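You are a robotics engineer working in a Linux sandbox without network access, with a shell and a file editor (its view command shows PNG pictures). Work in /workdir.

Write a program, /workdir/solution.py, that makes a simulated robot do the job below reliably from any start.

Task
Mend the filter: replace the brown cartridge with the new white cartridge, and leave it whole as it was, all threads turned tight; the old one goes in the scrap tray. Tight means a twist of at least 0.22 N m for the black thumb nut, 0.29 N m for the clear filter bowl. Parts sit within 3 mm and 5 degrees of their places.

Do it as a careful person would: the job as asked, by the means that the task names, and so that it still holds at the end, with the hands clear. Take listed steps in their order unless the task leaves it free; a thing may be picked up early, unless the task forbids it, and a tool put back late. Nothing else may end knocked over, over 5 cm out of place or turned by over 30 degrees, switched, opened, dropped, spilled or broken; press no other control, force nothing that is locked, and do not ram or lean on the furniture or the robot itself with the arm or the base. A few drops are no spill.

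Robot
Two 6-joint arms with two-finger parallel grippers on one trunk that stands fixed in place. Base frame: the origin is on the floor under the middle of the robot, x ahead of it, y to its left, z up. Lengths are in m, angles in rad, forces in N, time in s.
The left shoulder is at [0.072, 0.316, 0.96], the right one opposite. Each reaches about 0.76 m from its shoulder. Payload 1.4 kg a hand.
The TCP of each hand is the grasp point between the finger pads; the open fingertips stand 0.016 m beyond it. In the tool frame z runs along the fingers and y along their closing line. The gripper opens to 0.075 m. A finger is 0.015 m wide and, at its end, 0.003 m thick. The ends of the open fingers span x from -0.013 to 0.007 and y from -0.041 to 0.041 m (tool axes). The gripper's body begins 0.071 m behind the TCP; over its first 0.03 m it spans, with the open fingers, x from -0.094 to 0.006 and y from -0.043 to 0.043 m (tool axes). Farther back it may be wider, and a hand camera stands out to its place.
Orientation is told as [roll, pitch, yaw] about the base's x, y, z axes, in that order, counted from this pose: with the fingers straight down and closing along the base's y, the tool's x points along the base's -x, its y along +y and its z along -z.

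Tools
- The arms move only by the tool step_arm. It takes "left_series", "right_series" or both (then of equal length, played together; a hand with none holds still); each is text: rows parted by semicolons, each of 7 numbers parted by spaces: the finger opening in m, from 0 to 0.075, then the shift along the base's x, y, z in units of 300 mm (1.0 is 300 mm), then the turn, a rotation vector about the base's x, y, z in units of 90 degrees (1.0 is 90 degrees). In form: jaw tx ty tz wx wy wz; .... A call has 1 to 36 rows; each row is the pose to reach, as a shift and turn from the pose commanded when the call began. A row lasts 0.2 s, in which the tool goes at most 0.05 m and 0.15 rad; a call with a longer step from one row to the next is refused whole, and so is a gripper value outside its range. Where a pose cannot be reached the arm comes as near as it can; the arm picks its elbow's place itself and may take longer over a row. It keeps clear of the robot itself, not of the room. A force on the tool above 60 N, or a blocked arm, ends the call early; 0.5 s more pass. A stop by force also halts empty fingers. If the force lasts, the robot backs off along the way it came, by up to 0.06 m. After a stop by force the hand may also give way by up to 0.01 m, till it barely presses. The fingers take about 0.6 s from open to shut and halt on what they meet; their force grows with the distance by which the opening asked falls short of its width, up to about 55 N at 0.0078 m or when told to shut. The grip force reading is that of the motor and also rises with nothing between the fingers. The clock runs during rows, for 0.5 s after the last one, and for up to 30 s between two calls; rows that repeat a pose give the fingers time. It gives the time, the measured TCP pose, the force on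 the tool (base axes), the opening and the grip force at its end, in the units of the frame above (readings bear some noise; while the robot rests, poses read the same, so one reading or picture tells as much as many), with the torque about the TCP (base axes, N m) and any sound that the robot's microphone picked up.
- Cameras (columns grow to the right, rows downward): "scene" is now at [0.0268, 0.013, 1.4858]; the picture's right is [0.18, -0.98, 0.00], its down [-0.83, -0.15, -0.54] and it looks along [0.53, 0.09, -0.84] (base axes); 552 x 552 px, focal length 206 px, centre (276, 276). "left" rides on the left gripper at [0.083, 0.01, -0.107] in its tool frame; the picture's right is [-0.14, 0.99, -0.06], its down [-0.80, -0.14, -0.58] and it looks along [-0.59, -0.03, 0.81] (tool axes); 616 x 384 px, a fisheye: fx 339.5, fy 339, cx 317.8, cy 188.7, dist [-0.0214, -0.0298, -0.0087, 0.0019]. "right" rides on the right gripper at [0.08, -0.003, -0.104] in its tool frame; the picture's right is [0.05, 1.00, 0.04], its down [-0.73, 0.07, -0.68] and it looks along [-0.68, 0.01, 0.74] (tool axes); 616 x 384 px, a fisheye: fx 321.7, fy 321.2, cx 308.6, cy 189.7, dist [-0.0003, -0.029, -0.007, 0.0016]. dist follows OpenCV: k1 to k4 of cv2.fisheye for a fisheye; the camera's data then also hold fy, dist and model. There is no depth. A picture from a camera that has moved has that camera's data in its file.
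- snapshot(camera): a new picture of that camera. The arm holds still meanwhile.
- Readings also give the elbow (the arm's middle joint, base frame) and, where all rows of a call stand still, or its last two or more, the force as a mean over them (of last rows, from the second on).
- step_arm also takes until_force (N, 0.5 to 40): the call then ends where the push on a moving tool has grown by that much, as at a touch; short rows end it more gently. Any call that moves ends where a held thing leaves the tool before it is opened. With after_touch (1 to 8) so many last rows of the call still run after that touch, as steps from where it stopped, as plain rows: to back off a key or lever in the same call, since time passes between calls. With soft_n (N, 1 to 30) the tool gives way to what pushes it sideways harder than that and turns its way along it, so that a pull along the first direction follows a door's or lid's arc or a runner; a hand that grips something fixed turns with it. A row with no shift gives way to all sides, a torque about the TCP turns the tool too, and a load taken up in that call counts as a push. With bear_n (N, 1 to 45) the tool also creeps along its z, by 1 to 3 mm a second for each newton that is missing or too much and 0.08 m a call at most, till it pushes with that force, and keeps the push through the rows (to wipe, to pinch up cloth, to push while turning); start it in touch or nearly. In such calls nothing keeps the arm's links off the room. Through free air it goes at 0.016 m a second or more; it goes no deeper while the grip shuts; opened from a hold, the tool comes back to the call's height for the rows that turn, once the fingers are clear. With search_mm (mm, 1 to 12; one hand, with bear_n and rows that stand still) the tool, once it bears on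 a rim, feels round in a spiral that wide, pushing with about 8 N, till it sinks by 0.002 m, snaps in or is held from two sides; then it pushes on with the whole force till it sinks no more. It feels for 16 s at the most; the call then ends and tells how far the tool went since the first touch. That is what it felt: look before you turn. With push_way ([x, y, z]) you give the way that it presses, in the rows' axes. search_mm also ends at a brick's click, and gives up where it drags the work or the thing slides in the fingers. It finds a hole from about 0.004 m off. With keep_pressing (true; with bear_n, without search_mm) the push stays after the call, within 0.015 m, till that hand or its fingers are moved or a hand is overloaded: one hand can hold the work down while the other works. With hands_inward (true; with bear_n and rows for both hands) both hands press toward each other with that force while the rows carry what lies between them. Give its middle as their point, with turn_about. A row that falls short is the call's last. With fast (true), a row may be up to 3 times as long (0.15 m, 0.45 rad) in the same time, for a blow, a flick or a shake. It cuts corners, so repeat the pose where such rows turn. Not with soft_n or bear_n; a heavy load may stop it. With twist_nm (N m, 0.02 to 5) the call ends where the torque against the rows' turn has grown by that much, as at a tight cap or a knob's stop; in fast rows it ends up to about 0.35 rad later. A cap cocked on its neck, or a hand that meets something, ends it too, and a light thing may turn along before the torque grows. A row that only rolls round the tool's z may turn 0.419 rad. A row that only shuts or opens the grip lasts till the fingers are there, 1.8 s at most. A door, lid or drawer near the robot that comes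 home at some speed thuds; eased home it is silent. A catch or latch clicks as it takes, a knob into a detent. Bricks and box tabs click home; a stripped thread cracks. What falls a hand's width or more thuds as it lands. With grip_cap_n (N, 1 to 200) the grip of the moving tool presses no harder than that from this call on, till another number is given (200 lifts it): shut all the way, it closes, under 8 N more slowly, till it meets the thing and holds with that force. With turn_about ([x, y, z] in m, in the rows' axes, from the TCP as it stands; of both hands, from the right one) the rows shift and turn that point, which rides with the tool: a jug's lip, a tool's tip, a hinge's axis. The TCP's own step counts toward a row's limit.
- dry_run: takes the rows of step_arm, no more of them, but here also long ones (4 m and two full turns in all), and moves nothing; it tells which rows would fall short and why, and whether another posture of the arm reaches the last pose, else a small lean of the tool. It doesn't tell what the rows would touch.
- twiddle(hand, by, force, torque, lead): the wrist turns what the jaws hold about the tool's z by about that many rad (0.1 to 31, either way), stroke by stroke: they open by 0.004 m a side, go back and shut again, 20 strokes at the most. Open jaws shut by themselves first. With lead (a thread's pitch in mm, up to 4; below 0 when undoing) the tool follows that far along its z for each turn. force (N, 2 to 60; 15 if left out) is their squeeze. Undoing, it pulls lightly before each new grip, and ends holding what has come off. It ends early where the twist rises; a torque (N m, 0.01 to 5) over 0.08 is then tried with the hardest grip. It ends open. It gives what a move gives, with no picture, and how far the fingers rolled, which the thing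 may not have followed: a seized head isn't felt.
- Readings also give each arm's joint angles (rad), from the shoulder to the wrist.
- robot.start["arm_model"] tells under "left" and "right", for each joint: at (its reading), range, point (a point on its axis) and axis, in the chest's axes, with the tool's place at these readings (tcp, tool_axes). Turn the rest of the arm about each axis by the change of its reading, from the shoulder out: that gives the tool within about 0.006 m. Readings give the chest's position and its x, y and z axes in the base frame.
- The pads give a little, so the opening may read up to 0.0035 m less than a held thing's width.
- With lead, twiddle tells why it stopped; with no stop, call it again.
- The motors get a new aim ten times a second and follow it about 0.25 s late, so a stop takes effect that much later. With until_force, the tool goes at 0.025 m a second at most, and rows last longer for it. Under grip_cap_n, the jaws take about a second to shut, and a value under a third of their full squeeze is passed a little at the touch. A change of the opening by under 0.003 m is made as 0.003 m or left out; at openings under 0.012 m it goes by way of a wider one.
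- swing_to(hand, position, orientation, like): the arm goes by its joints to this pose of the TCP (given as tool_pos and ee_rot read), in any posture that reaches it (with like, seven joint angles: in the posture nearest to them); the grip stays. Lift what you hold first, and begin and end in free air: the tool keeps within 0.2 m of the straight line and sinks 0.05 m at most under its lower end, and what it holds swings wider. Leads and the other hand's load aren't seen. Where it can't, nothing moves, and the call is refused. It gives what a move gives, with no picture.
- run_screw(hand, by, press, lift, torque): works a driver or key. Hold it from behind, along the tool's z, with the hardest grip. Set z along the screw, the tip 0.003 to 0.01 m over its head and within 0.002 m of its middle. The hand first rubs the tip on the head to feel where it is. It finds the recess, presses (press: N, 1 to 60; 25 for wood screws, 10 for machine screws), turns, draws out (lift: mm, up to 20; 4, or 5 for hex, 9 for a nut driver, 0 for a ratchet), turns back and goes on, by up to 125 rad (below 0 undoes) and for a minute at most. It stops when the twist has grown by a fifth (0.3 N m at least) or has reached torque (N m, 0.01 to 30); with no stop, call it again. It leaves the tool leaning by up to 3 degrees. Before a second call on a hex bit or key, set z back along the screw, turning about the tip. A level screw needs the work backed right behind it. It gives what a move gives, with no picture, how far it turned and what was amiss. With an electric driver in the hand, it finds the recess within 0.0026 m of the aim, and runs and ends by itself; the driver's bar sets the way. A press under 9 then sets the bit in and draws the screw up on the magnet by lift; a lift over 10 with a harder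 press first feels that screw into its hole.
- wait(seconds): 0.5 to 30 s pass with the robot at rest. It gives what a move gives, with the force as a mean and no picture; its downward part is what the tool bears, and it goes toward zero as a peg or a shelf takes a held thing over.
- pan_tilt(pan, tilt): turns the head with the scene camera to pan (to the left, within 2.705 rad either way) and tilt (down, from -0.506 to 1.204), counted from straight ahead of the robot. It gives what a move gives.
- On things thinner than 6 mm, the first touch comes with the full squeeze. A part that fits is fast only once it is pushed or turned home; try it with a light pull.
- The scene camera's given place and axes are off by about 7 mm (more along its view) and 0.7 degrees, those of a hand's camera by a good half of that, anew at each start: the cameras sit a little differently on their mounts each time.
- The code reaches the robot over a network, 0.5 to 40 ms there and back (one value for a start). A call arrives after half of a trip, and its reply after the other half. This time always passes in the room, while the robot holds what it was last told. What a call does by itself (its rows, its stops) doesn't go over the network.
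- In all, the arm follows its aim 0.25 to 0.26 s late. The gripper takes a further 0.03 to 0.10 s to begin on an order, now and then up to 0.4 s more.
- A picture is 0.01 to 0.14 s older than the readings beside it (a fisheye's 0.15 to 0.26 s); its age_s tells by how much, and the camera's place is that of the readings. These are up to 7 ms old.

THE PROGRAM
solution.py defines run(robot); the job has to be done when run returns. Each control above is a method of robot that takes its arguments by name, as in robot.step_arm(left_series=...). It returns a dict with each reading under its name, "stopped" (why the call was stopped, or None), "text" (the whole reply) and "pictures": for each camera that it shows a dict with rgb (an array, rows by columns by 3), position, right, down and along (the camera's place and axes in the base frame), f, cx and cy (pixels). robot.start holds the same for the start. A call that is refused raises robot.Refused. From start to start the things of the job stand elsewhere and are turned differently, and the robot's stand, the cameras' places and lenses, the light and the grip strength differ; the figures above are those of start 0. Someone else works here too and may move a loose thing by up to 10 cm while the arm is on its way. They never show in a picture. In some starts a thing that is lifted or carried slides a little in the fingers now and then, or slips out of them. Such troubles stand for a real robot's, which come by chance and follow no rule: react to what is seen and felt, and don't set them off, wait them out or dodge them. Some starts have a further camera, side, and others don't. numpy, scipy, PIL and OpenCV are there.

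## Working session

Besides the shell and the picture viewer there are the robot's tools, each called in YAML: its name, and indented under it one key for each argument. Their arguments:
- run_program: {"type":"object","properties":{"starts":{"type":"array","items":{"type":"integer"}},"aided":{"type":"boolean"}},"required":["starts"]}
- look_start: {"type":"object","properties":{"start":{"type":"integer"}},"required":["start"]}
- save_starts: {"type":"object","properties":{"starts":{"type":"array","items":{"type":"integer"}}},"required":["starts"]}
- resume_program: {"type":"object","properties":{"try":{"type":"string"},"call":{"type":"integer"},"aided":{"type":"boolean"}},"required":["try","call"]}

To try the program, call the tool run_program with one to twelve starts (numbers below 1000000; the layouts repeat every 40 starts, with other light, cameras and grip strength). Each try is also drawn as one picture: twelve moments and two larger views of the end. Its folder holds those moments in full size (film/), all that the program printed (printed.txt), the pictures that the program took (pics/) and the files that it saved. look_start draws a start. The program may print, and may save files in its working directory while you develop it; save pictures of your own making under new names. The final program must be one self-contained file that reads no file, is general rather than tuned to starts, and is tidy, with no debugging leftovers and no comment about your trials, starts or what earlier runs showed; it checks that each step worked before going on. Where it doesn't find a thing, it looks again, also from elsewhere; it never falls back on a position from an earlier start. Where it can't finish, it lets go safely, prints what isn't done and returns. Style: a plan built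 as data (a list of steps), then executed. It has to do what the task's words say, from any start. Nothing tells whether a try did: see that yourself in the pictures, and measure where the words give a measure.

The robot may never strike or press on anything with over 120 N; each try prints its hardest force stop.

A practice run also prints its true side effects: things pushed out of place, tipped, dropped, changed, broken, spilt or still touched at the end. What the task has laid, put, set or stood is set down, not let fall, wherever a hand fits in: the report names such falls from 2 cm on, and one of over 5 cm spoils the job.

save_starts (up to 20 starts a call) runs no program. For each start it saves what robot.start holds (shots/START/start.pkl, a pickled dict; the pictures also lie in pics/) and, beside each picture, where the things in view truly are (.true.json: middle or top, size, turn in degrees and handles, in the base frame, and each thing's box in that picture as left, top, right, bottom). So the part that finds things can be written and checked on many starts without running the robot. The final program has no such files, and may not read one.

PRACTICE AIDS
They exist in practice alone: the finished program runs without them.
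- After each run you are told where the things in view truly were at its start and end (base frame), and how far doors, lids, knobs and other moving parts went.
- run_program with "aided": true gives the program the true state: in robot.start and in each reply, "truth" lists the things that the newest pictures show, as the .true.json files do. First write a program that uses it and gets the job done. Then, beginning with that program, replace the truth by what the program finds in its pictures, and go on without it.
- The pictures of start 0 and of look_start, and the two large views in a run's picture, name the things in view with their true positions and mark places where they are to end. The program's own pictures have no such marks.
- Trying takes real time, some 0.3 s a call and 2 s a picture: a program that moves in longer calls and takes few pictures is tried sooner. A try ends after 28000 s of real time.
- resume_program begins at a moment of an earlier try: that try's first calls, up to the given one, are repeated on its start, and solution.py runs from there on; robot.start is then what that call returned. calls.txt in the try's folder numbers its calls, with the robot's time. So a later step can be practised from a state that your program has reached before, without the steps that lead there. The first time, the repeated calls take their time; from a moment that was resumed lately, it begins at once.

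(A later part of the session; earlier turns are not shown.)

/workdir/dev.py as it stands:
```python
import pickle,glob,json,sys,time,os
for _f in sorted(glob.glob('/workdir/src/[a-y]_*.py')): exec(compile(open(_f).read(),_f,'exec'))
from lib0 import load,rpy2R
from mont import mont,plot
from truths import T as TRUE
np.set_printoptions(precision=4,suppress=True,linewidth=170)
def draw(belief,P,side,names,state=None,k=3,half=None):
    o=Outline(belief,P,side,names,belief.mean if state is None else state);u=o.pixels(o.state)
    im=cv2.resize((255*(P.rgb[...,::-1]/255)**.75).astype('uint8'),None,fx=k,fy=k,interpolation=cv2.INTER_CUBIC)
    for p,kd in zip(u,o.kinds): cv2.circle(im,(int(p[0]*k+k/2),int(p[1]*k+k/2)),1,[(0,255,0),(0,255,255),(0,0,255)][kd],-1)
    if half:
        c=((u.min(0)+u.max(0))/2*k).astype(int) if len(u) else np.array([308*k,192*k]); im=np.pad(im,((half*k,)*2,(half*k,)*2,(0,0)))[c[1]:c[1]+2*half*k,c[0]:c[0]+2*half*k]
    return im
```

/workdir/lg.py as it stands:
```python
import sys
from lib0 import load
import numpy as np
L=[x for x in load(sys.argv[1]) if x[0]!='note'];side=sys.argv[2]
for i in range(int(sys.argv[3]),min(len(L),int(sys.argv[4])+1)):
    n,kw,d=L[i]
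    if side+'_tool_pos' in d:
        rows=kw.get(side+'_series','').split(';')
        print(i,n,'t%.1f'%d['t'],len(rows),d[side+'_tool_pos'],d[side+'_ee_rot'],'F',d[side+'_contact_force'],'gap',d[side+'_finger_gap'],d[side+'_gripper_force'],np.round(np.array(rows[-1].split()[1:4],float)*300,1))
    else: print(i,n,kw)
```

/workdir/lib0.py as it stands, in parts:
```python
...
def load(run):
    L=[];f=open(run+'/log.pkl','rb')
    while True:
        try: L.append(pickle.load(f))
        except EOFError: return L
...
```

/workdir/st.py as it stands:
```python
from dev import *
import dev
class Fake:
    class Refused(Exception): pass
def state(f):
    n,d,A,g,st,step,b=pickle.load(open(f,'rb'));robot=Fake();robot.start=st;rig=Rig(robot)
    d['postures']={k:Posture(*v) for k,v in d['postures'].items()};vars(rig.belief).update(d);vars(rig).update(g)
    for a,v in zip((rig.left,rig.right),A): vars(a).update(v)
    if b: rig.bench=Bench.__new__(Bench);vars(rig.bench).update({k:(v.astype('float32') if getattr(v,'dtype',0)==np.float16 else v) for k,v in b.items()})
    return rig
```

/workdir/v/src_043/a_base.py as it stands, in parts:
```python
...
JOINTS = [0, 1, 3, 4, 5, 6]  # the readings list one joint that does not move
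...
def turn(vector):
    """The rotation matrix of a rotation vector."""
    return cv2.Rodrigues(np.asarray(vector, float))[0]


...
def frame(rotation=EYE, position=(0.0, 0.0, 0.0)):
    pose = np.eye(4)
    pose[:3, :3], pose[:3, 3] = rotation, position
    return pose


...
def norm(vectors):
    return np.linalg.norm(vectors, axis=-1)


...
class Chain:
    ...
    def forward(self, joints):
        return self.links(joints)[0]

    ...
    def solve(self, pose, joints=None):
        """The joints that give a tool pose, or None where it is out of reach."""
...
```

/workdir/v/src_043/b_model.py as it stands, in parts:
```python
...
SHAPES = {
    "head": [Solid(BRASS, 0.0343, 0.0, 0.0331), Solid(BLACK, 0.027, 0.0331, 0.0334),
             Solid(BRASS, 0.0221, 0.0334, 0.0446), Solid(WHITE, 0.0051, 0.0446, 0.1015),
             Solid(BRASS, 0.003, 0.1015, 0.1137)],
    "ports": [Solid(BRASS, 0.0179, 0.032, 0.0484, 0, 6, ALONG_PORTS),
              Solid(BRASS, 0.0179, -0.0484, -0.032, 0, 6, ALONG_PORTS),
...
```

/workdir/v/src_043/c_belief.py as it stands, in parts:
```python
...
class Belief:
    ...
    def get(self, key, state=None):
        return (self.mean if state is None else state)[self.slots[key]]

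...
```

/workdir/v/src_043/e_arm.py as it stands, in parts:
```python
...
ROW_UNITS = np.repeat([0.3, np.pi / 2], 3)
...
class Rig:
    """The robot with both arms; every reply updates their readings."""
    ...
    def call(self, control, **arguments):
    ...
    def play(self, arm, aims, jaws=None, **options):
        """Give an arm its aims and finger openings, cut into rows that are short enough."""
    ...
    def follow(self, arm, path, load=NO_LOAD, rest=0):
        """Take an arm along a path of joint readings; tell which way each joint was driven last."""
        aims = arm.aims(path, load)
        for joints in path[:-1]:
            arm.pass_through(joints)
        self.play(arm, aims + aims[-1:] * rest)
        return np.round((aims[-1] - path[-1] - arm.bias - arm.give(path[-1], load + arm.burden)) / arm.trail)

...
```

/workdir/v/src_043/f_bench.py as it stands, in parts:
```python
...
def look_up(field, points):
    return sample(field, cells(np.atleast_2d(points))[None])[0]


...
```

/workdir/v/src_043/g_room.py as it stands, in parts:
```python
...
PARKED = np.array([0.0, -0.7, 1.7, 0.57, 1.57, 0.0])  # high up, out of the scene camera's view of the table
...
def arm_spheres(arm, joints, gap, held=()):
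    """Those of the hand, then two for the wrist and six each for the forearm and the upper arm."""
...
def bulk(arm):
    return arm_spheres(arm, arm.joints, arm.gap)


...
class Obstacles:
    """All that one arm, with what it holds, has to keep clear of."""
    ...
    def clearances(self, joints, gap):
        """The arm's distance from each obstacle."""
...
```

```bash
cd /workdir && grep -l "leant" runs/0[34]*/out.txt | while read f; do echo $f; grep -h "leant" $f | cut -c1-140; done; python lg.py runs/043_start115 left 93 102 | cut -c1-200; cat > t21.py <<'E'
from lib0 import load
import glob
L=[x for x in load('runs/043_start115') if x[0]!='note']
for i in (96,97,98,99):
    n,kw,d=L[i]
    if 'text' in d: print(i,n,d['left_joint angles'],d['right_joint angles'],d['left_elbow'],d['right_contact_force'],{k:v for k,v in kw.items() if 'series' not in k},len(kw.get('left_series','').split(';')))
E
python t21.py
```

```text
runs/035_start35/out.txt
#93 t202   TEXT None ['the left forearm leant on something, up to 9 N']
runs/038_start10/out.txt
#259 t596   TEXT None ['left hand out of reach, approached as far as the arm can: row 27 (row 27: the arm would meet the other arm; short by
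#260 t596   TEXT None ['the left upper arm leant on something, up to 7 N']
#261 t597   TEXT None ['left hand out of reach, approached as far as the arm can: row 1 (row 1: the arm would meet the other arm; short by 0
#262 t598   TEXT None ['the left upper arm leant on something, up to 5 N']
#280 t620   TEXT None ['left hand out of reach, approached as far as the arm can: row 3 (row 3: the arm would meet the other arm; short by 0
#281 t620   TEXT None ['the left upper arm leant on something, up to 6 N']
#282 t621   TEXT None ['left hand out of reach, approached as far as the arm can: row 1 (row 1: the arm would meet the other arm; short by 0
#291 t630   TEXT None ['left hand out of reach, approached as far as the arm can: row 1 (row 1: the arm would meet the other arm; short by 0
#292 t631   TEXT None ['the left upper arm leant on something, up to 6 N']
#293 t633   TEXT None ['the right forearm leant on something, up to 6 N']
#294 t634   TEXT None ['the right forearm leant on something, up to 5 N']
runs/043_start115/out.txt
#98 t211   TEXT None ['the left forearm leant on something, up to 7 N']
93 step_arm t199.4 1 [0.4357, 0.2814, 0.8564] [-0.005, -0.016, 1.723] F [8.3, -0.1, -0.2] gap 0.053 32.2 [0. 0. 0.]
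94 step_arm t201.1 6 [0.4353, 0.2811, 0.8632] [0.0, -0.018, 1.712] F [-0.8, 0.2, -4.1] gap 0.053 32.2 [ 4.7  0.4 13.8]
95 step_arm t202.8 6 [0.4351, 0.2809, 0.8709] [0.0, -0.018, 1.712] F [-1.1, 0.3, -4.9] gap 0.053 32.2 [-0.3  0.   7.9]
96 step_arm t205.2 9 [0.4335, 0.2815, 0.9346] [0.016, -0.019, 1.714] F [-0.8, -0.2, -5.8] gap 0.053 32.4 [-5.5  1.  62.7]
97 snapshot {'camera': 'left'}
98 step_arm t211.4 27 [0.4315, 0.5021, 0.8314] [0.024, -0.005, 1.044] F [-10.2, -5.7, -0.1] gap 0.053 32.4 [  -1.1  221.6 -121.5]
99 snapshot {'camera': 'left'}
100 step_arm t212.9 4 [0.4313, 0.4972, 0.8204] [0.024, -0.003, 1.047] F [1.5, 0.9, 1.3] gap 0.053 32.4 [ -6.9  -9.9 -17. ]
101 step_arm t214.4 5 [0.4322, 0.4989, 0.8131] [0.023, -0.009, 1.046] F [-2.7, -1.6, 4.0] gap 0.053 32.9 [ -2.1   2.5 -13. ]
102 step_arm t215.1 1 [0.4316, 0.4992, 0.8136] [0.023, -0.009, 1.049] F [-8.2, -5.2, -1.3] gap 0.053 32.0 [ 6.7  3.5 17.5]
96 step_arm [-0.061, 0.394, 0.0, 1.529, 1.236, 1.588, 1.653] [1.21, 1.396, 0.0, 0.625, 0.471, 1.798, -1.723] [0.1811, 0.3071, 1.2039] [2.6, 7.5, -0.2] {} 9Traceback (most recent call last):
  File "/workdir/t21.py", line 6, in <module>
    if 'text' in d: print(i,n,d['left_joint angles'],d['right_joint angles'],d['left_elbow'],d['right_contact_force'],{k:v for k,v in kw.items() if 'series' not in k},len(kw.get('left_series','').split(';')))
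                              ~^^^^^^^^^^^^^^^^^^^^^
KeyError: 'left_joint angles'
```

```bash
cd /workdir && cat > t21.py <<'E'
from st import *
from lib0 import load
L=[x for x in load('runs/043_start115') if x[0]!='note']
rig=state('runs/043_start115/s4.pkl');arm=rig.left
j=np.array(L[96][2]['left_joint angles'])[JOINTS];start=arm.chain.forward(j)
rig.right.joints=np.array(L[96][2]['right_joint angles'])[JOINTS]
o=Obstacles(rig,arm,list(SHAPES))
print(L[96][2]['right_joint angles'],L[98][2]['right_joint angles'])
for r in L[98][1]['left_series'].split(';'):
    v=np.array(r.split(),float)[1:]*ROW_UNITS
    pose=frame(turn(v[3:])@start[:3,:3],start[:3,3]+v[:3]);j=arm.chain.solve(pose,j)
    S=arm_spheres(arm,j,.053);O=bulk(rig.right)
    D=(norm(S[:,None,:3]-O[:,:3])-S[:,3:]-O[:,3]);i,k=np.unravel_index(D.argmin(),D.shape)
    print(np.round(j,2),np.round(pose[:3,3],3),np.round(1e3*o.clearances(j,.053)).astype(int),i,k)
print(L[98][2]['text'][-400:])
E
python t21.py
```

```text
[1.21, 1.396, 0.0, 0.625, 0.471, 1.798, -1.723] [1.21, 1.396, 0.0, 0.625, 0.471, 1.798, -1.724]
[-0.13  0.42  1.54  1.23  1.59  1.65] [0.431 0.309 0.922] [171 146 273 168 231 190  55 194] 0 32
[-0.2   0.42  1.54  1.23  1.59  1.65] [0.43  0.334 0.922] [171 146 273 173 204 183  64 194] 3 34
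[-0.27  0.42  1.54  1.23  1.59  1.65] [0.426 0.36  0.922] [171 147 276 180 178 176  71 194] 3 34
[-0.34  0.42  1.54  1.23  1.59  1.65] [0.422 0.385 0.922] [171 170 303 189 153 166  80 194] 3 34
[-0.41  0.42  1.54  1.23  1.59  1.65] [0.415 0.409 0.922] [171 191 330 200 125 156  91 194] 3 34
[-0.48  0.42  1.54  1.23  1.59  1.65] [0.407 0.434 0.922] [171 214 357 216  97 144 103 194] 3 34
[-0.55  0.42  1.54  1.23  1.59  1.61] [0.396 0.457 0.922] [171 238 383 237  69 132 117 194] 3 34
[-0.54  0.47  1.5   1.21  1.59  1.54] [0.405 0.46  0.914] [163 242 382 224  66 145 123 195] 5 34
[-0.54  0.5   1.48  1.2   1.6   1.47] [0.407 0.462 0.909] [157 243 382 218  63 152 127 196] 45 35
[-0.54  0.53  1.46  1.19  1.6   1.4 ] [0.41  0.464 0.904] [152 237 382 211  61 159 130 196] 45 35
[-0.54  0.55  1.44  1.18  1.6   1.34] [0.412 0.466 0.898] [146 232 383 205  58 166 125 197] 45 35
[-0.54  0.58  1.42  1.18  1.6   1.27] [0.414 0.468 0.892] [140 226 385 199  56 173 121 197] 32 34
[-0.53  0.6   1.4   1.17  1.61  1.21] [0.416 0.47  0.886] [135 220 388 193  53 180 116 198] 32 34
[-0.53  0.63  1.39  1.16  1.61  1.14] [0.418 0.473 0.88 ] [128 213 391 187  51 179 112 199] 32 34
[-0.53  0.66  1.37  1.15  1.61  1.07] [0.42  0.475 0.874] [122 207 394 181  48 173 108 199] 32 34
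[-0.53  0.68  1.35  1.14  1.61  1.01] [0.422 0.478 0.868] [116 201 398 176  46 176 104 200] 32 34
[-0.53  0.71  1.33  1.13  1.62  0.94] [0.423 0.481 0.862] [109 194 402 171  44 181 102 201] 32 34
[-0.53  0.73  1.32  1.11  1.62  0.87] [0.425 0.484 0.855] [103 187 407 167  42 176  99 198] 32 34
[-0.53  0.76  1.3   1.1   1.62  0.81] [0.426 0.487 0.848] [ 96 188 412 163  40 171  98 194] 32 34
[-0.53  0.78  1.28  1.09  1.62  0.74] [0.427 0.491 0.841] [ 89 193 418 160  38 165  98 190] 32 34
[-0.53  0.81  1.27  1.08  1.62  0.67] [0.428 0.494 0.834] [ 82 199 425 156  36 158  98 186] 32 34
[-0.53  0.83  1.25  1.07  1.63  0.6 ] [0.43  0.497 0.827] [ 74 205 432 152  34 161 100 184] 32 34
[-0.53  0.86  1.24  1.06  1.63  0.54] [0.431 0.501 0.82 ] [ 67 212 439 149  32 164 102 181] 32 34
[-0.53  0.89  1.22  1.05  1.63  0.5 ] [0.432 0.503 0.813] [ 60 216 443 145  30 163 106 181] 44 34
[-0.53  0.89  1.22  1.05  1.63  0.5 ] [0.432 0.503 0.813] [ 60 216 443 145  30 163 106 181] 44 34
[-0.53  0.89  1.22  1.05  1.63  0.5 ] [0.432 0.503 0.813] [ 60 216 443 145  30 163 106 181] 44 34
[-0.53  0.89  1.22  1.05  1.63  0.5 ] [0.432 0.503 0.813] [ 60 216 443 145  30 163 106 181] 44 34

right_finger_gap: 0.0236
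right_gripper_force: 57.0
right_joint angles: [1.21, 1.396, 0.0, 0.625, 0.471, 1.798, -1.724]
right_elbow: [0.159, -0.0382, 1.006]
left joints allow a turn about the tool's z of: [2.618, -1.571]
the left forearm leant on something, up to 7 N
chest position: [-0.0001, 0.0001, 0.96]
chest axes: [[1.0, 0.0, 0.0], [0.0, 1.0, 0.0], [0.0, 0.0, 1.0]]
head pan, tilt: [0.0, 1.051]
```

```bash
cd /workdir && ls runs/043_start115/film runs/043_start115/pics | head -40 | tr '\n' ' '; python lg.py runs/035_start35 left 91 95 | cut -c1-170; python - <<'E'
from lib0 import load
L=[x for x in load('runs/035_start35') if x[0]!='note']
for i in (91,93,95): print(L[i][2].get('left_joint angles'))
L=[x for x in load('runs/043_start115') if x[0]!='note']
print([ (i,x[2]['left_joint angles']) for i,x in enumerate(L) if 'left_joint angles' in x[2] and x[2]['left_joint angles'][0]<-0.5][:30])
E
```

```text
runs/043_start115/film: 00_0s.png 01_34s.png 02_71s.png 03_109s.png 04_161s.png 05_230s.png 06_297s.png 07_418s.png 08_581s.png 09_730s.png 10_858s.png 11_990s.png  runs/043_start115/pics: 000_left.json 000_left.png 000_right.json 000_right.png 000_scene.json 000_scene.png 006_scene.json 006_scene.png 008_left.json 008_left.png 011_left.json 011_left.png 014_left.json 014_left.png 016_left.json 016_left.png 019_left.json 019_left.png 022_left.json 022_left.png 025_left.json 025_left.png 033_left.json 033_left.png 036_left.json 91 step_arm t197.7 9 [0.4364, 0.2802, 0.9352] [0.021, -0.021, 1.703] F [-1.1, -0.3, -4.8] gap 0.0528 31.4 [-6.5 -0.5 63.4]
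92 snapshot {'camera': 'left'}
93 step_arm t201.7 16 [0.4319, 0.4985, 0.8281] [0.021, -0.019, 1.936] F [-7.1, -5.4, -1.2] gap 0.0528 31.5 [  -2.2  221.2 -121.4]
94 snapshot {'camera': 'left'}
95 step_arm t203.2 4 [0.4327, 0.4976, 0.8193] [0.019, -0.017, 1.935] F [1.5, 1.2, 2.7] gap 0.0528 31.7 [ -8.4  -8.1 -17.1]
[-0.056, 0.412, 0.0, 1.503, 1.25, 1.59, 1.648]
[-0.583, 0.731, 0.0, 1.433, 0.993, 1.593, 1.353]
[-0.581, 0.745, 0.0, 1.447, 0.965, 1.592, 1.354]
[(98, [-0.539, 0.852, 0.0, 1.21, 1.089, 1.595, 0.504]), (100, [-0.531, 0.853, 0.0, 1.251, 1.045, 1.595, 0.517]), (101, [-0.532, 0.864, 0.0, 1.26, 1.021, 1.595, 0.515]), (102, [-0.534, 0.862, 0.0, 1.26, 1.023, 1.595, 0.515]), (103, [-0.532, 0.862, 0.0, 1.26, 1.021, 1.595, 0.515]), (104, [-0.532, 0.808, 0.0, 1.157, 1.182, 1.595, 0.515])]
```

View /workdir/runs/043_start115/film.png

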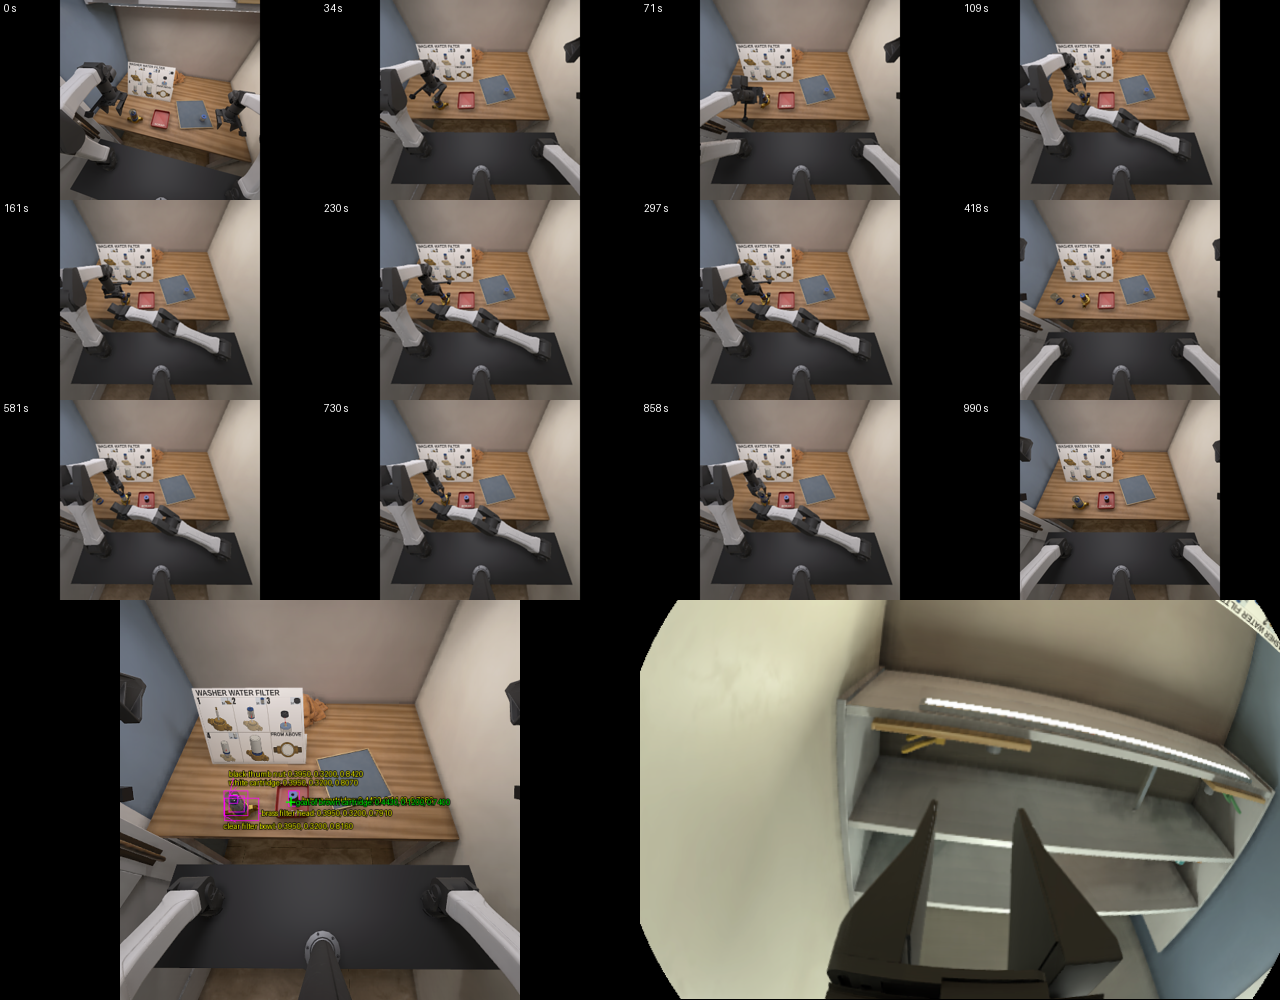

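```bash
cd /workdir && python mont.py m.png 2 1.2 runs/043_start115/pics/000_scene.png runs/043_start115/pics/006_scene.png; cat > t21.py <<'E'
from st import *
from lib0 import load
rig=state('runs/043_start115/s4.pkl');arm=rig.left
for y in np.arange(.5,.72,.02): print(round(y,2),[round(float(look_up(rig.bench.from_walls,np.array([x,y]))),3) for x in (0.1,.2,.3,.4,.5,.6,.7)])
j=np.array([-0.55,0.42,1.54,1.23,1.59,1.61]);print(arm_spheres(arm,j,.053)[-16:])
L=[x for x in load('runs/043_start115') if x[0]!='note']
seen={}
for n,kw,d in L:
    for t in d.get('truth',[]) or []: seen[t['name']]=t
for k,v in seen.items(): print(k,{a:b for a,b in v.items() if a in('centre','size','top')})
E
python t21.py
```

```text
0.5 [0.102, 0.1, 0.147, 0.146, 0.144, 0.143, 0.141]
0.52 [0.082, 0.08, 0.127, 0.126, 0.124, 0.123, 0.121]
0.54 [0.062, 0.06, 0.107, 0.106, 0.104, 0.103, 0.101]
0.56 [0.042, 0.04, 0.087, 0.086, 0.084, 0.083, 0.081]
0.58 [0.022, 0.02, 0.067, 0.066, 0.064, 0.063, 0.061]
0.6 [0.002, -0.0, 0.047, 0.046, 0.044, 0.043, 0.041]
0.62 [-0.018, -0.02, 0.026, 0.026, 0.024, 0.023, 0.021]
0.64 [-0.038, -0.04, 0.006, 0.006, 0.004, 0.003, 0.001]
0.66 [-0.058, -0.06, -0.014, -0.014, -0.016, -0.017, -0.019]
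0.68 [-0.078, -0.08, -0.034, -0.034, -0.036, -0.037, -0.039]
0.7 [-0.098, -0.1, -0.055, -0.054, -0.056, -0.057, -0.059]
[[0.4375 0.4108 1.0491 0.014 ]
 [0.4446 0.3794 1.0397 0.021 ]
 [0.4284 0.5211 1.0886 0.04  ]
 [0.4539 0.5368 1.0871 0.04  ]
 [0.3814 0.4971 1.1636 0.04  ]
 [0.3401 0.4718 1.181  0.04  ]
 [0.2989 0.4466 1.1984 0.04  ]
 [0.2576 0.4213 1.2157 0.04  ]
 [0.2163 0.396  1.2331 0.04  ]
 [0.1751 0.3707 1.2505 0.04  ]
 [0.1688 0.3668 1.2011 0.04  ]
 [0.1504 0.3555 1.1528 0.04  ]
 [0.132  0.3443 1.1046 0.04  ]
 [0.1137 0.333  1.0564 0.04  ]
 [0.0953 0.3218 1.0082 0.04  ]
 [0.077  0.3105 0.96   0.04  ]]
brass filter head {'centre': [0.395, 0.32, 0.791], 'size': [0.126, 0.069, 0.11]}
white cartridge {'centre': [0.395, 0.32, 0.807], 'size': [0.037, 0.037, 0.056]}
black thumb nut {'centre': [0.395, 0.32, 0.842], 'size': [0.026, 0.026, 0.014]}
clear filter bowl {'centre': [0.395, 0.32, 0.816], 'size': [0.055, 0.055, 0.095]}
brown cartridge {'centre': [0.443, 0.114, 0.768], 'size': [0.037, 0.037, 0.056]}
scrap tray {'top': [0.443, 0.12, 0.74], 'size': [0.129, 0.148]}
filter parts tray {'centre': [0.565, -0.134, 0.743], 'size': [0.26, 0.279, 0.013]}
filter leaflet {'centre': [0.741, 0.291, 0.872], 'size': [0.43, 0.197, 0.272]}/workdir/t21.py:4: DeprecationWarning: Conversion of an array with ndim > 0 to a scalar is deprecated, and will error in future. Ensure you extract a single element from your array before performing this operation. (Deprecated NumPy 1.25.)
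  for y in np.arange(.5,.72,.02): print(round(y,2),[round(float(look_up(rig.bench.from_walls,np.array([x,y]))),3) for x in (0.1,.2,.3,.4,.5,.6,.7)])
```

View /workdir/m.png

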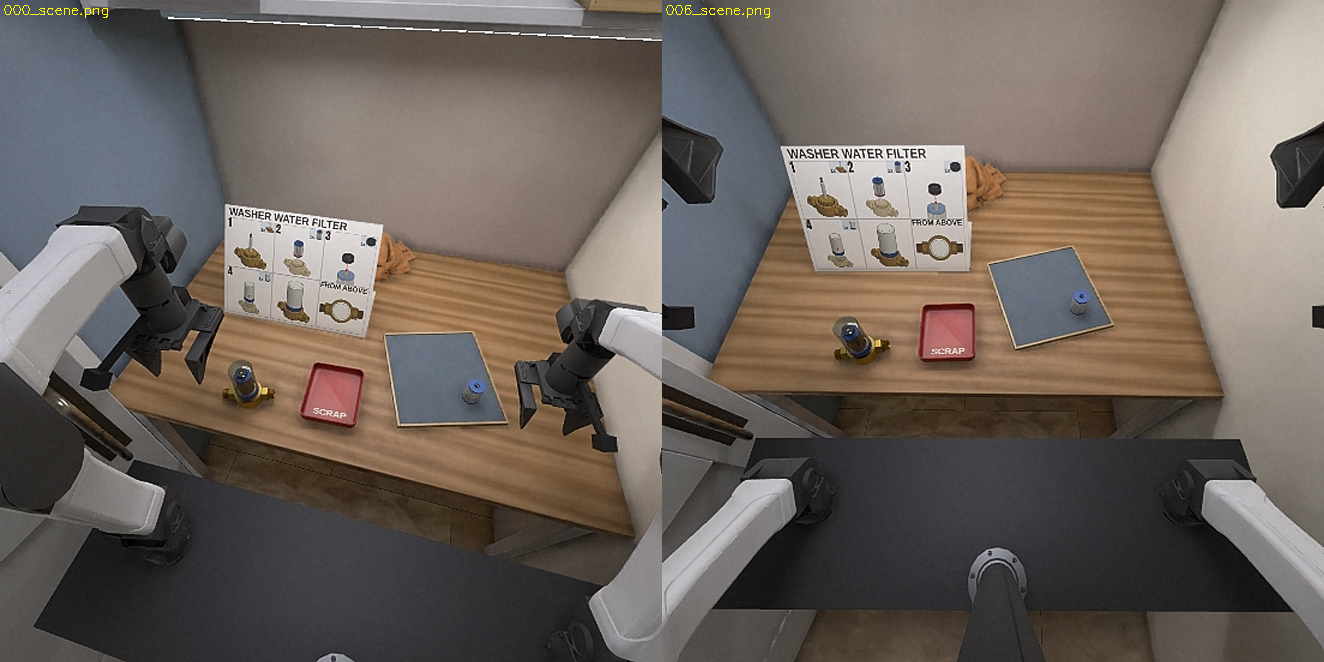

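```bash
cd /workdir && cat build.py; cat > e9.py <<'E'

def run(robot):
    rig=Rig(robot);arm=rig.left
    for a in (rig.left, rig.right): rig.play(a, np.linspace(a.joints, PARKED, 15)[1:])
    W=[[-0.06,0.394,1.529,1.236,1.588,1.653],[-0.3,0.42,1.54,1.23,1.59,1.65],[-0.45,0.42,1.54,1.23,1.59,1.65],[-0.55,0.42,1.54,1.23,1.59,1.61],[-0.54,0.55,1.44,1.18,1.6,1.34],[-0.53,0.68,1.35,1.14,1.61,1.01],[-0.53,0.78,1.28,1.09,1.62,0.74],[-0.535,0.89,1.22,1.05,1.63,0.5]]
    W+=[[-0.535-0.012*k,0.89,1.22,1.05,1.63,0.5] for k in range(1,9)]
    n=0
    for w in W:
        rig.follow(arm,list(np.linspace(arm.joints,w,int(np.abs(arm.joints-w).max()/0.07)+2)[1:]),rest=2)
        t=[l for l in rig.reply['text'].split('\n') if 'leant' in l]
        print(np.round(arm.aim,3),np.round(arm.joints,3),np.round(bulk(arm)[-13],3),rig.reply['left_contact_force'],t)
        n+=bool(t) and w[1]>.85
        if n>1: break
E
python build.py e9.py
```

```text
import sys,glob
def build(extra=(),out='solution.py',pat='src/[a-y]_*.py'):
    s=''.join(open(f).read() for f in sorted(glob.glob(pat)))
    for f in extra: s+='\n'+open(f).read()
    open(out,'w').write(s.rstrip()+'\n')
if __name__=='__main__': build(sys.argv[1:])
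```

run_program:
  starts: [115]
  aided: true

```text
start 115: the program ran to its end; ended at 33 s after 18 calls; force stops 0; side effects: hall door leaf is still touched; picture: runs/044_start115/film.png
truly, at the start (base frame, m): brass filter head middle [0.393, 0.321, 0.791], turned -77.0 degrees; white cartridge middle [0.514, -0.208, 0.772], turned 140.0 degrees; black thumb nut middle [0.393, 0.321, 0.842], turned -77.0 degrees; clear filter bowl middle [0.393, 0.321, 0.816], turned 8.0 degrees; brown cartridge middle [0.393, 0.321, 0.807], turned -77.0 degrees; scrap tray top [0.443, 0.12, 0.74], turned -88.0 degrees; filter parts tray middle [0.565, -0.134, 0.743], turned -75.0 degrees; scrap tray middle [0.443, 0.12, 0.749], turned -88.0 degrees
truly, at the end (base frame, m): brass filter head middle [0.393, 0.321, 0.791], turned -77.0 degrees; white cartridge middle [0.514, -0.208, 0.772], turned 140.0 degrees; black thumb nut middle [0.393, 0.321, 0.842], turned -77.0 degrees; clear filter bowl middle [0.393, 0.321, 0.816], turned 8.0 degrees; brown cartridge middle [0.393, 0.321, 0.807], turned -77.0 degrees; scrap tray top [0.443, 0.12, 0.74], turned -88.0 degrees; filter leaflet middle [0.741, 0.291, 0.872], turned -90.0 degrees; scrap tray middle [0.443, 0.12, 0.749], turned -88.0 degrees
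[-0.066  0.412  1.515  1.246  1.588  1.664] [-0.06   0.397  1.536  1.236  1.579  1.65 ] [0.515 0.327 1.096 0.04 ] [-8.2, -1.0, -2.3] []
[-0.306  0.438  1.554  1.22   1.601  1.65 ] [-0.306  0.419  1.549  1.221  1.592  1.653] [0.497 0.437 1.083 0.04 ] [0.6, 0.1, 2.0] []
[-0.456  0.42   1.526  1.24   1.59   1.65 ] [-0.45   0.415  1.551  1.226  1.592  1.655] [0.472 0.498 1.084 0.04 ] [-5.0, -1.5, -3.1] []
[-0.556  0.438  1.526  1.24   1.59   1.598] [-0.554  0.416  1.554  1.225  1.593  1.609] [0.449 0.54  1.083 0.04 ] [-6.4, -4.6, -1.9] []
[-0.535  0.568  1.426  1.17   1.611  1.328] [-0.54   0.549  1.446  1.178  1.603  1.339] [0.478 0.552 1.062 0.04 ] [-9.4, -4.7, -0.4] ['the left forearm leant on something, up to 10 N']
[-0.525  0.698  1.336  1.13   1.61   0.998] [-0.529  0.68   1.355  1.14   1.604  1.011] [0.504 0.56  1.032 0.04 ] [-8.8, -5.2, -1.8] ['the left forearm leant on something, up to 5 N']
[-0.53   0.798  1.266  1.08   1.631  0.728] [-0.531  0.774  1.292  1.086  1.618  0.742] [0.519 0.57  1.01  0.04 ] [-8.1, -4.5, -0.9] []
[-0.54   0.908  1.206  1.04   1.641  0.488] [-0.537  0.885  1.227  1.048  1.627  0.499] [0.532 0.58  0.976 0.04 ] [-10.0, -6.5, 0.6] []
[-0.552  0.908  1.206  1.05   1.641  0.5  ] [-0.546  0.888  1.22   1.049  1.628  0.499] [0.53  0.585 0.977 0.04 ] [-7.1, -6.2, 0.6] []
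[-0.564  0.908  1.22   1.05   1.63   0.5  ] [-0.553  0.888  1.221  1.048  1.628  0.499] [0.528 0.588 0.977 0.04 ] [0.9, -0.1, 2.2] []
[-0.576  0.908  1.22   1.06   1.63   0.5  ] [-0.571  0.888  1.222  1.052  1.627  0.499] [0.523 0.596 0.976 0.04 ] [-3.4, -3.4, 1.5] []
[-0.588  0.908  1.22   1.04   1.641  0.5  ] [-0.585  0.887  1.222  1.044  1.63   0.499] [0.519 0.603 0.977 0.04 ] [-0.4, -0.8, 3.0] []
[-0.6    0.908  1.206  1.06   1.63   0.5  ] [-0.595  0.887  1.222  1.049  1.628  0.499] [0.516 0.608 0.977 0.04 ] [-7.9, -7.2, -0.2] []
[-0.612  0.908  1.22   1.05   1.63   0.5  ] [-0.608  0.887  1.222  1.047  1.628  0.5  ] [0.512 0.613 0.977 0.04 ] [-1.7, -2.0, 1.9] []
[-0.624  0.908  1.206  1.06   1.63   0.5  ] [-0.621  0.887  1.222  1.054  1.628  0.499] [0.507 0.619 0.977 0.04 ] [-10.0, -7.5, 0.2] []
[-0.636  0.908  1.206  1.04   1.63   0.5  ] [-0.627  0.887  1.222  1.045  1.63   0.5  ] [0.506 0.622 0.977 0.04 ] [-4.7, -4.9, 0.4] []
```

```bash
cd /workdir && cat > e9.py <<'E'

def run(robot):
    rig=Rig(robot);arm=rig.left
    for a in (rig.left, rig.right): rig.play(a, np.linspace(a.joints, PARKED, 15)[1:])
    def go(w):
        rig.follow(arm,list(np.linspace(arm.joints,w,int(np.abs(arm.joints-w).max()/0.07)+2)[1:]),rest=2)
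        t=[l for l in rig.reply['text'].split('\n') if 'leant' in l]
        print(np.round(arm.joints,3),rig.reply['left_contact_force'],t)
    go([0.3,0.8,1.529,1.0,1.588,1.0])
    for pan,tilt in ((1.1,0.5),(1.1,1.0)):
        rig.call('pan_tilt',pan=pan,tilt=tilt);rig.call('wait',seconds=.5);r=robot.snapshot(camera='scene')
        print([t for t in r['truth'] if 'door' in t['name']])
    go([-0.3,0.42,1.54,1.23,1.59,1.65]);go([-0.55,0.42,1.54,1.23,1.59,1.61]);go([-0.55,0.5,1.48,1.2,1.59,1.61])
    rig.call('pan_tilt',pan=1.1,tilt=0.6);rig.call('wait',seconds=.5);r=robot.snapshot(camera='scene')
    go([-0.3,0.42,1.54,1.23,1.59,1.65])
E
python build.py e9.py; cat src/f_bench.py | sed -n 1,125p
```

```text
# --------------------------------------------------------------------------
# The table as seen from above
# --------------------------------------------------------------------------

CELL = 0.004
GRID = np.dstack(np.meshgrid(np.arange(-0.1, 0.9, CELL), np.arange(-0.86, 0.86, CELL)))
TRAY_RIM, TRAY_FLOOR, MAT_TOP, LEAFLET_HEIGHT = 0.025, 0.004, 0.009, 0.29


def cells(points):
    return (np.asarray(points)[..., :2] - GRID[0, 0]) / CELL


def look_up(field, points):
    return sample(field, cells(np.atleast_2d(points))[None])[0]


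def disc(radius):
    return cv2.getStructuringElement(cv2.MORPH_ELLIPSE, (2 * round(radius / CELL) + 1,) * 2)


def blurred(field, radius):
    return cv2.filter2D(field.astype(np.float32), -1, disc(radius) / disc(radius).sum())


def distance_to(mask):
    """Each cell's distance from the mask, below zero within it."""
    outside, inside = (cv2.distanceTransform(np.uint8(each), cv2.DIST_L2, 5) for each in (~mask, mask))
    return (outside - inside) * CELL


def patches(mask, radius):
    """The parts of a mask that are wider than a disc, the largest first."""
    count, labels = cv2.connectedComponents(cv2.morphologyEx(np.uint8(mask), cv2.MORPH_OPEN, disc(radius)))
    return sorted((labels == label for label in range(1, count)), key=np.sum, reverse=True)


def hull(masks):
    filled = np.zeros(GRID.shape[:2], np.uint8)
    if masks:
        cv2.fillConvexPoly(filled, cv2.convexHull(cv2.findNonZero(np.uint8(np.any(masks, 0)))), 1)
    return filled > 0


def peaks(field, least, count):
    """The places of a field's highest tops."""
    tops = (field == cv2.dilate(field, disc(0.025))) & (field > least)
    return list(GRID[tops][np.argsort(-field[tops])[:count]])


class TopView:
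    """A picture's colours, laid out on a level; red and blue are told against green."""

    def __init__(self, picture, height):
        points = np.dstack([GRID, np.full(GRID.shape[:2], height)])
        pixels = picture.pixels(apply(inverse(picture.pose), points))
        tone = np.log(cv2.GaussianBlur(sample(picture.rgb, pixels), (0, 0), 0.8) + 8)
        self.red, self.blue, self.light = tone[..., 0] - tone[..., 1], tone[..., 2] - tone[..., 1], tone.mean(2)
        eye = picture.pose[:3, 3]
        at_plate = eye + (points - eye) * max(0.0, eye[2] - PLATE[2]) / (eye[2] - height)
        self.plate = (at_plate[..., 0] < PLATE[0] + 0.01) & (np.abs(at_plate[..., 1]) < PLATE[1] + 0.01)
        self.shown = picture.shows(pixels, 1) & (sample(picture.covered, pixels) == 0)

    def scrap_tray(self):
        """The cells of the red tray."""
        redness = np.where(self.shown, self.red + 0.6 * self.blue, 0)
        smooth = blurred(redness, 0.05)
        away = norm(GRID - peaks(smooth, -np.inf, 1)[0])
        around = np.percentile(redness[(away > 0.13) & (away < 0.17)], 80)
        found = hull(patches((redness > (smooth.max() + around) / 2) & (away < 0.15), 0.004)[:1])
        if smooth.max() < around + 0.12 or not 0.008 < found.sum() * CELL ** 2 < 0.04:
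            raise Trouble("the scrap tray is not to be seen")
        return found


def filter_places(picture, height, likely):
    """Where a dark column with a blue top and a blue collar stands on something brass."""
    foot, collar, waist, cap = (TopView(picture, height + up) for up in (0.01, 0.04, 0.055, 0.095))
    darkness = blurred(waist.light, 0.1) - (blurred(waist.light, 0.012) + blurred(cap.light, 0.02)) / 2
    blue = np.minimum(blurred(cap.blue, 0.016), cv2.dilate(blurred(collar.blue, 0.008), disc(0.028)))
    contrast = np.minimum(blue - blurred(foot.blue, 0.1), blue - cv2.erode(foot.blue, disc(0.05)) - 0.3)
    return peaks(np.float32(np.maximum(darkness, 0) * contrast * likely * cap.shown), 0.04, 3)


def cap_places(picture, height, likely):
    """Where something as blue and as wide as a cartridge's cap is at a height."""
    view = TopView(picture, height)
    blueness = blurred(view.blue - view.red, 0.012)
    standing_out = cv2.morphologyEx(blueness, cv2.MORPH_TOPHAT, disc(0.04))
    return peaks(np.where((standing_out > 0.1) & likely & view.shown, blueness + standing_out, -9), -8, 3)


def nut_places(picture, height, likely):
    """Where something small and black is."""
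    view = TopView(picture, height)
    darkness = cv2.morphologyEx(blurred(view.light + view.red, 0.008), cv2.MORPH_BLACKHAT, disc(0.024))
    return peaks(darkness * (likely & view.shown), 0.25, 3)


class Bench:
    """Where the table is bare, and how far each place is from the trays, the leaflet and the walls."""

    def __init__(self, picture, height):
        view = TopView(picture, height)
        from_tray, open_view = distance_to(view.scrap_tray()), view.shown & ~view.plate
        tint = np.dstack([view.red, view.blue])
        tint -= np.median(tint[view.plate & view.shown & (np.abs(GRID[..., 1]) < 0.25)], 0)
        warmth = tint[..., 0] - tint[..., 1]
        beside_tray = (np.abs(from_tray - 0.04) < 0.025) & (warmth > 0.3) & open_view
        if beside_tray.sum() < 100:
            raise Trouble("the table is not to be seen")
        wood_tint, wood_light = np.median(tint[beside_tray], 0), np.median(view.light[beside_tray])
        likeness = (tint @ [1, 1j]) / (wood_tint @ [1, 1j])
        woody = (likeness.real > 0.62) & (np.abs(np.angle(likeness)) < 0.4) & (view.light > wood_light - 0.9)
        woody &= open_view
        along, depth = self.table_axes(view.light, woody, open_view, from_tray)
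        wood = np.any([piece for piece in patches(woody & (depth > 0) & (from_tray > 0), 0.008)
                       if piece.sum() * CELL ** 2 > 0.008], 0)
        self.top = hull([wood])
        jutting = np.clip(0.02 - depth, 0.02, 0.07)  # the door's frame and handle, in front of the table
        self.from_walls = np.float32(np.minimum(along - along[wood].min(), along[wood].max() - along) - jutting)

        self.filter_places = filter_places(
            picture, height, open_view & (distance_to(self.top) < -0.02) & (blurred(wood, 0.1) > 0.25))
        if not self.filter_places:
```

run_program:
  starts: [115]
  aided: true

```text
start 115: the program ran to its end; ended at 28 s after 16 calls; force stops 0; side effects: none; picture: runs/045_start115/film.png
truly, at the start (base frame, m): brass filter head middle [0.393, 0.321, 0.791], turned -77.0 degrees; white cartridge middle [0.514, -0.208, 0.772], turned 140.0 degrees; black thumb nut middle [0.393, 0.321, 0.842], turned -77.0 degrees; clear filter bowl middle [0.393, 0.321, 0.816], turned 8.0 degrees; brown cartridge middle [0.393, 0.321, 0.807], turned -77.0 degrees; scrap tray top [0.443, 0.12, 0.74], turned -88.0 degrees; filter parts tray middle [0.565, -0.134, 0.743], turned -75.0 degrees; scrap tray middle [0.443, 0.12, 0.749], turned -88.0 degrees
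truly, at the end (base frame, m): brass filter head middle [0.393, 0.323, 0.791], turned -76.0 degrees; white cartridge middle [0.514, -0.208, 0.772], turned 140.0 degrees; black thumb nut middle [0.393, 0.323, 0.842], turned -76.0 degrees; clear filter bowl middle [0.393, 0.323, 0.816], turned 9.0 degrees; brown cartridge middle [0.393, 0.323, 0.807], turned -76.0 degrees; scrap tray top [0.443, 0.12, 0.74], turned -88.0 degrees; scrap tray middle [0.443, 0.12, 0.749], turned -88.0 degrees; filter leaflet middle [0.741, 0.291, 0.872], turned -90.0 degrees
[0.3   0.802 1.527 1.004 1.579 1.   ] [-7.7, 3.2, 1.6] []
[]
[]
[-0.307  0.428  1.544  1.229  1.586  1.65 ] [7.1, 1.5, 0.1] []
[-0.554  0.421  1.55   1.223  1.59   1.609] [-1.2, -1.7, -3.6] []
[-0.549  0.504  1.491  1.196  1.59   1.609] [-7.8, -2.2, -1.0] ['the left forearm leant on something, up to 6 N']
[-0.299  0.428  1.536  1.236  1.587  1.651] [7.8, 2.6, 0.9] []
```

```bash
cd /workdir && ls runs/045_start115/pics | grep png | tr '\n' ' '; python mont.py m.png 3 1.0 $(ls runs/045_start115/pics/*_scene.png | tail -3); python lg.py runs/045_start115 left 0 16 | cut -c1-150;  python - <<'E'
from lib0 import load
E
```

```text
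000_left.png 000_right.png 000_scene.png 008_scene.png 011_scene.png 018_scene.png Traceback (most recent call last):
  File "/workdir/lg.py", line 4, in <module>
    L=[x for x in load(sys.argv[1]) if x[0]!='note'];side=sys.argv[2]
                  ~~~~^^^^^^^^^^^^^
  File "/workdir/lib0.py", line 77, in load
    L=[];f=open(run+'/log.pkl','rb')
           ~~~~^^^^^^^^^^^^^^^^^^^^^
FileNotFoundError: [Errno 2] No such file or directory: 'runs/045_start115/log.pkl'
```

View /workdir/m.png

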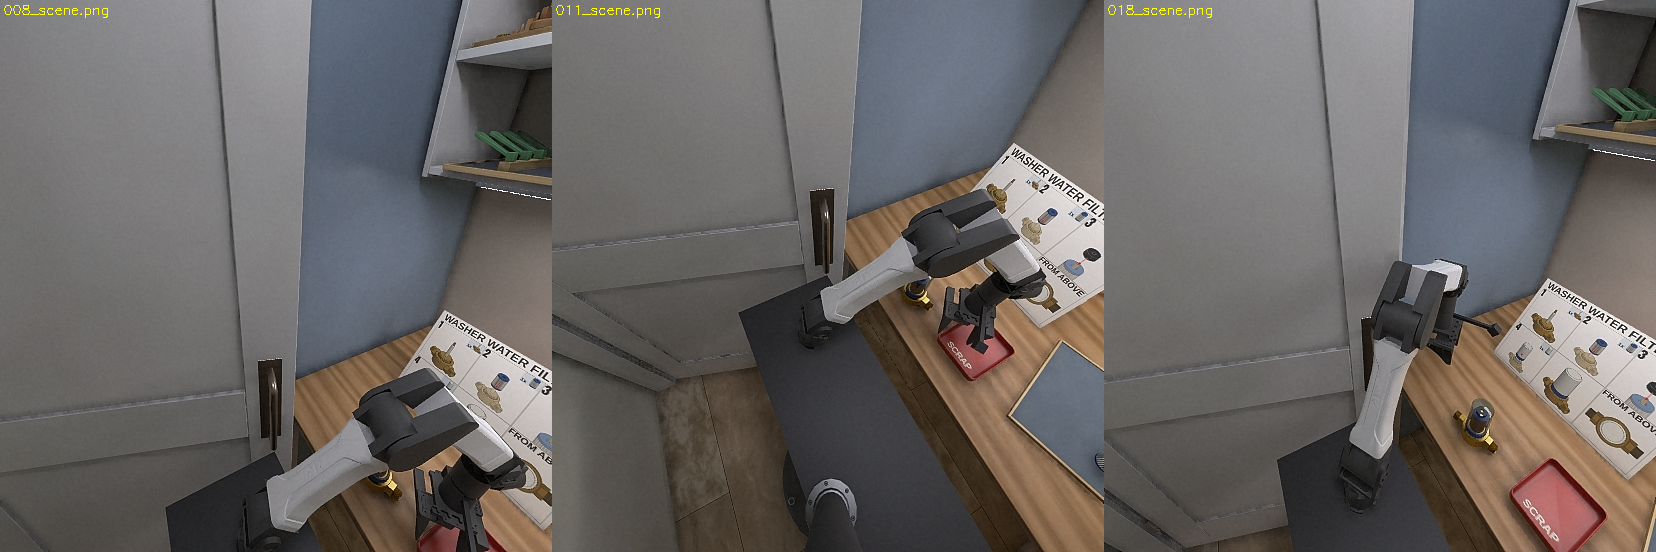

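```bash
cd /workdir && cat > t22.py <<'E'
import json,numpy as np,glob
np.set_printoptions(precision=3,suppress=True)
def ray(f,u,v):
    c=json.load(open(f));d=np.array(c['along'])+np.array(c['right'])*(u-c['cx'])/c['f']+np.array(c['down'])*(v-c['cy'])/c['f'];return np.array(c['position']),d
f='runs/045_start115/pics/011_scene.json';print(json.load(open(f)))
for u,v in ((124,381),(203,364),(294,215),(308,0)):
    p,d=ray(f,u,v);print(p,d,p+d*p[2]/-d[2])
# doors in all layouts
from lib0 import load
D={}
for g in glob.glob('shots/*/pics/*.true.json')+glob.glob('shots/*/*.true.json'):
    k=int(g.split('/')[1])%40
    J=json.load(open(g));J=J if isinstance(J,list) else J.get('things',J)
    for t in J:
        if 'door' in t['name']: D[k]=t
for k in sorted(D): print(k,{a:b for a,b in D[k].items() if a not in('name','box')})
E
python t22.py; grep -n "PLATE =" src/*.py
```

```text
{'position': [-0.0124, 0.0661, 1.486], 'right': [0.8912, -0.4536, 0.0], 'down': [-0.3815, -0.7496, -0.541], 'along': [0.2454, 0.4821, -0.8411], 'f': 284.1, 'cx': 276.0, 'cy': 276.0, 'age_s': 0.036}
[-0.012  0.066  1.486] [-0.372  0.448 -1.041] [-0.544  0.705  0.   ]
[-0.012  0.066  1.486] [-0.102  0.366 -1.009] [-0.162  0.606  0.   ]
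[-0.012  0.066  1.486] [ 0.384  0.614 -0.725] [0.774 1.325 0.   ]
[-0.012  0.066  1.486] [ 0.716  1.159 -0.316] [3.362 5.526 0.   ]
0 {'centre': [-0.225, 0.616, 1.005], 'handles': [[0.133, 0.62, 0.98], [0.108, 0.749, 0.98]], 'moves': 'turns', 'axis': [0.0, 0.0, -1.0], 'pivot': [-0.622, 0.516, 0.0], 'now': 0.0, 'shut_open': [0.0, 100.0]}
5 {'centre': [0.293, 0.747, 1.009], 'handles': [[0.526, 0.475, 0.984], [0.609, 0.578, 0.984]], 'moves': 'turns', 'axis': [0.0, 0.0, -1.0], 'pivot': [-0.04, 0.985, 0.004], 'now': 0.0, 'shut_open': [0.0, 100.0]}
8 {'centre': [-0.149, 0.676, 1.005], 'handles': [[0.205, 0.622, 0.98], [0.201, 0.754, 0.98]], 'moves': 'turns', 'axis': [0.0, 0.0, -1.0], 'pivot': [-0.557, 0.641, 0.0], 'now': 0.0, 'shut_open': [0.0, 100.0]}
14 {'centre': [-0.113, 0.63, 1.0], 'handles': [[0.24, 0.565, 0.975], [0.239, 0.697, 0.975]], 'moves': 'turns', 'axis': [0.0, 0.0, -1.0], 'pivot': [-0.521, 0.606, -0.005], 'now': 0.0, 'shut_open': [0.0, 100.0]}
18 {'centre': [0.01, 0.73, 1.011], 'handles': [[0.339, 0.587, 0.986], [0.368, 0.716, 0.986]], 'moves': 'turns', 'axis': [0.0, 0.0, -1.0], 'pivot': [-0.393, 0.799, 0.006], 'now': 0.0, 'shut_open': [0.0, 100.0]}
24 {'centre': [-0.063, 0.795, 1.003], 'handles': [[0.281, 0.693, 0.978], [0.294, 0.825, 0.978]], 'moves': 'turns', 'axis': [0.0, 0.0, -1.0], 'pivot': [-0.472, 0.815, -0.002], 'now': 0.0, 'shut_open': [0.0, 100.0]}
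32 {'centre': [-0.192, 0.661, 0.996], 'handles': [[0.165, 0.628, 0.971], [0.152, 0.76, 0.971]], 'moves': 'turns', 'axis': [0.0, 0.0, -1.0], 'pivot': [-0.597, 0.6, -0.009], 'now': 0.0, 'shut_open': [0.0, 100.0]}
36 {'centre': [0.291, 0.661, 1.004], 'handles': [[0.493, 0.365, 0.979], [0.587, 0.459, 0.979]], 'moves': 'turns', 'axis': [0.0, 0.0, -1.0], 'pivot': [-0.014, 0.934, -0.001], 'now': 0.0, 'shut_open': [0.0, 100.0]}
38 {'centre': [-0.229, 0.723, 1.013], 'handles': [[0.128, 0.691, 0.988], [0.115, 0.823, 0.988]], 'moves': 'turns', 'axis': [0.0, 0.0, -1.0], 'pivot': [-0.634, 0.66, 0.008], 'now': 0.0, 'shut_open': [0.0, 100.0]}
src/a_base.py:22:PLATE = np.array([0.152, 0.405, 0.9])  # the front left corner of the plate that bears the arms
```

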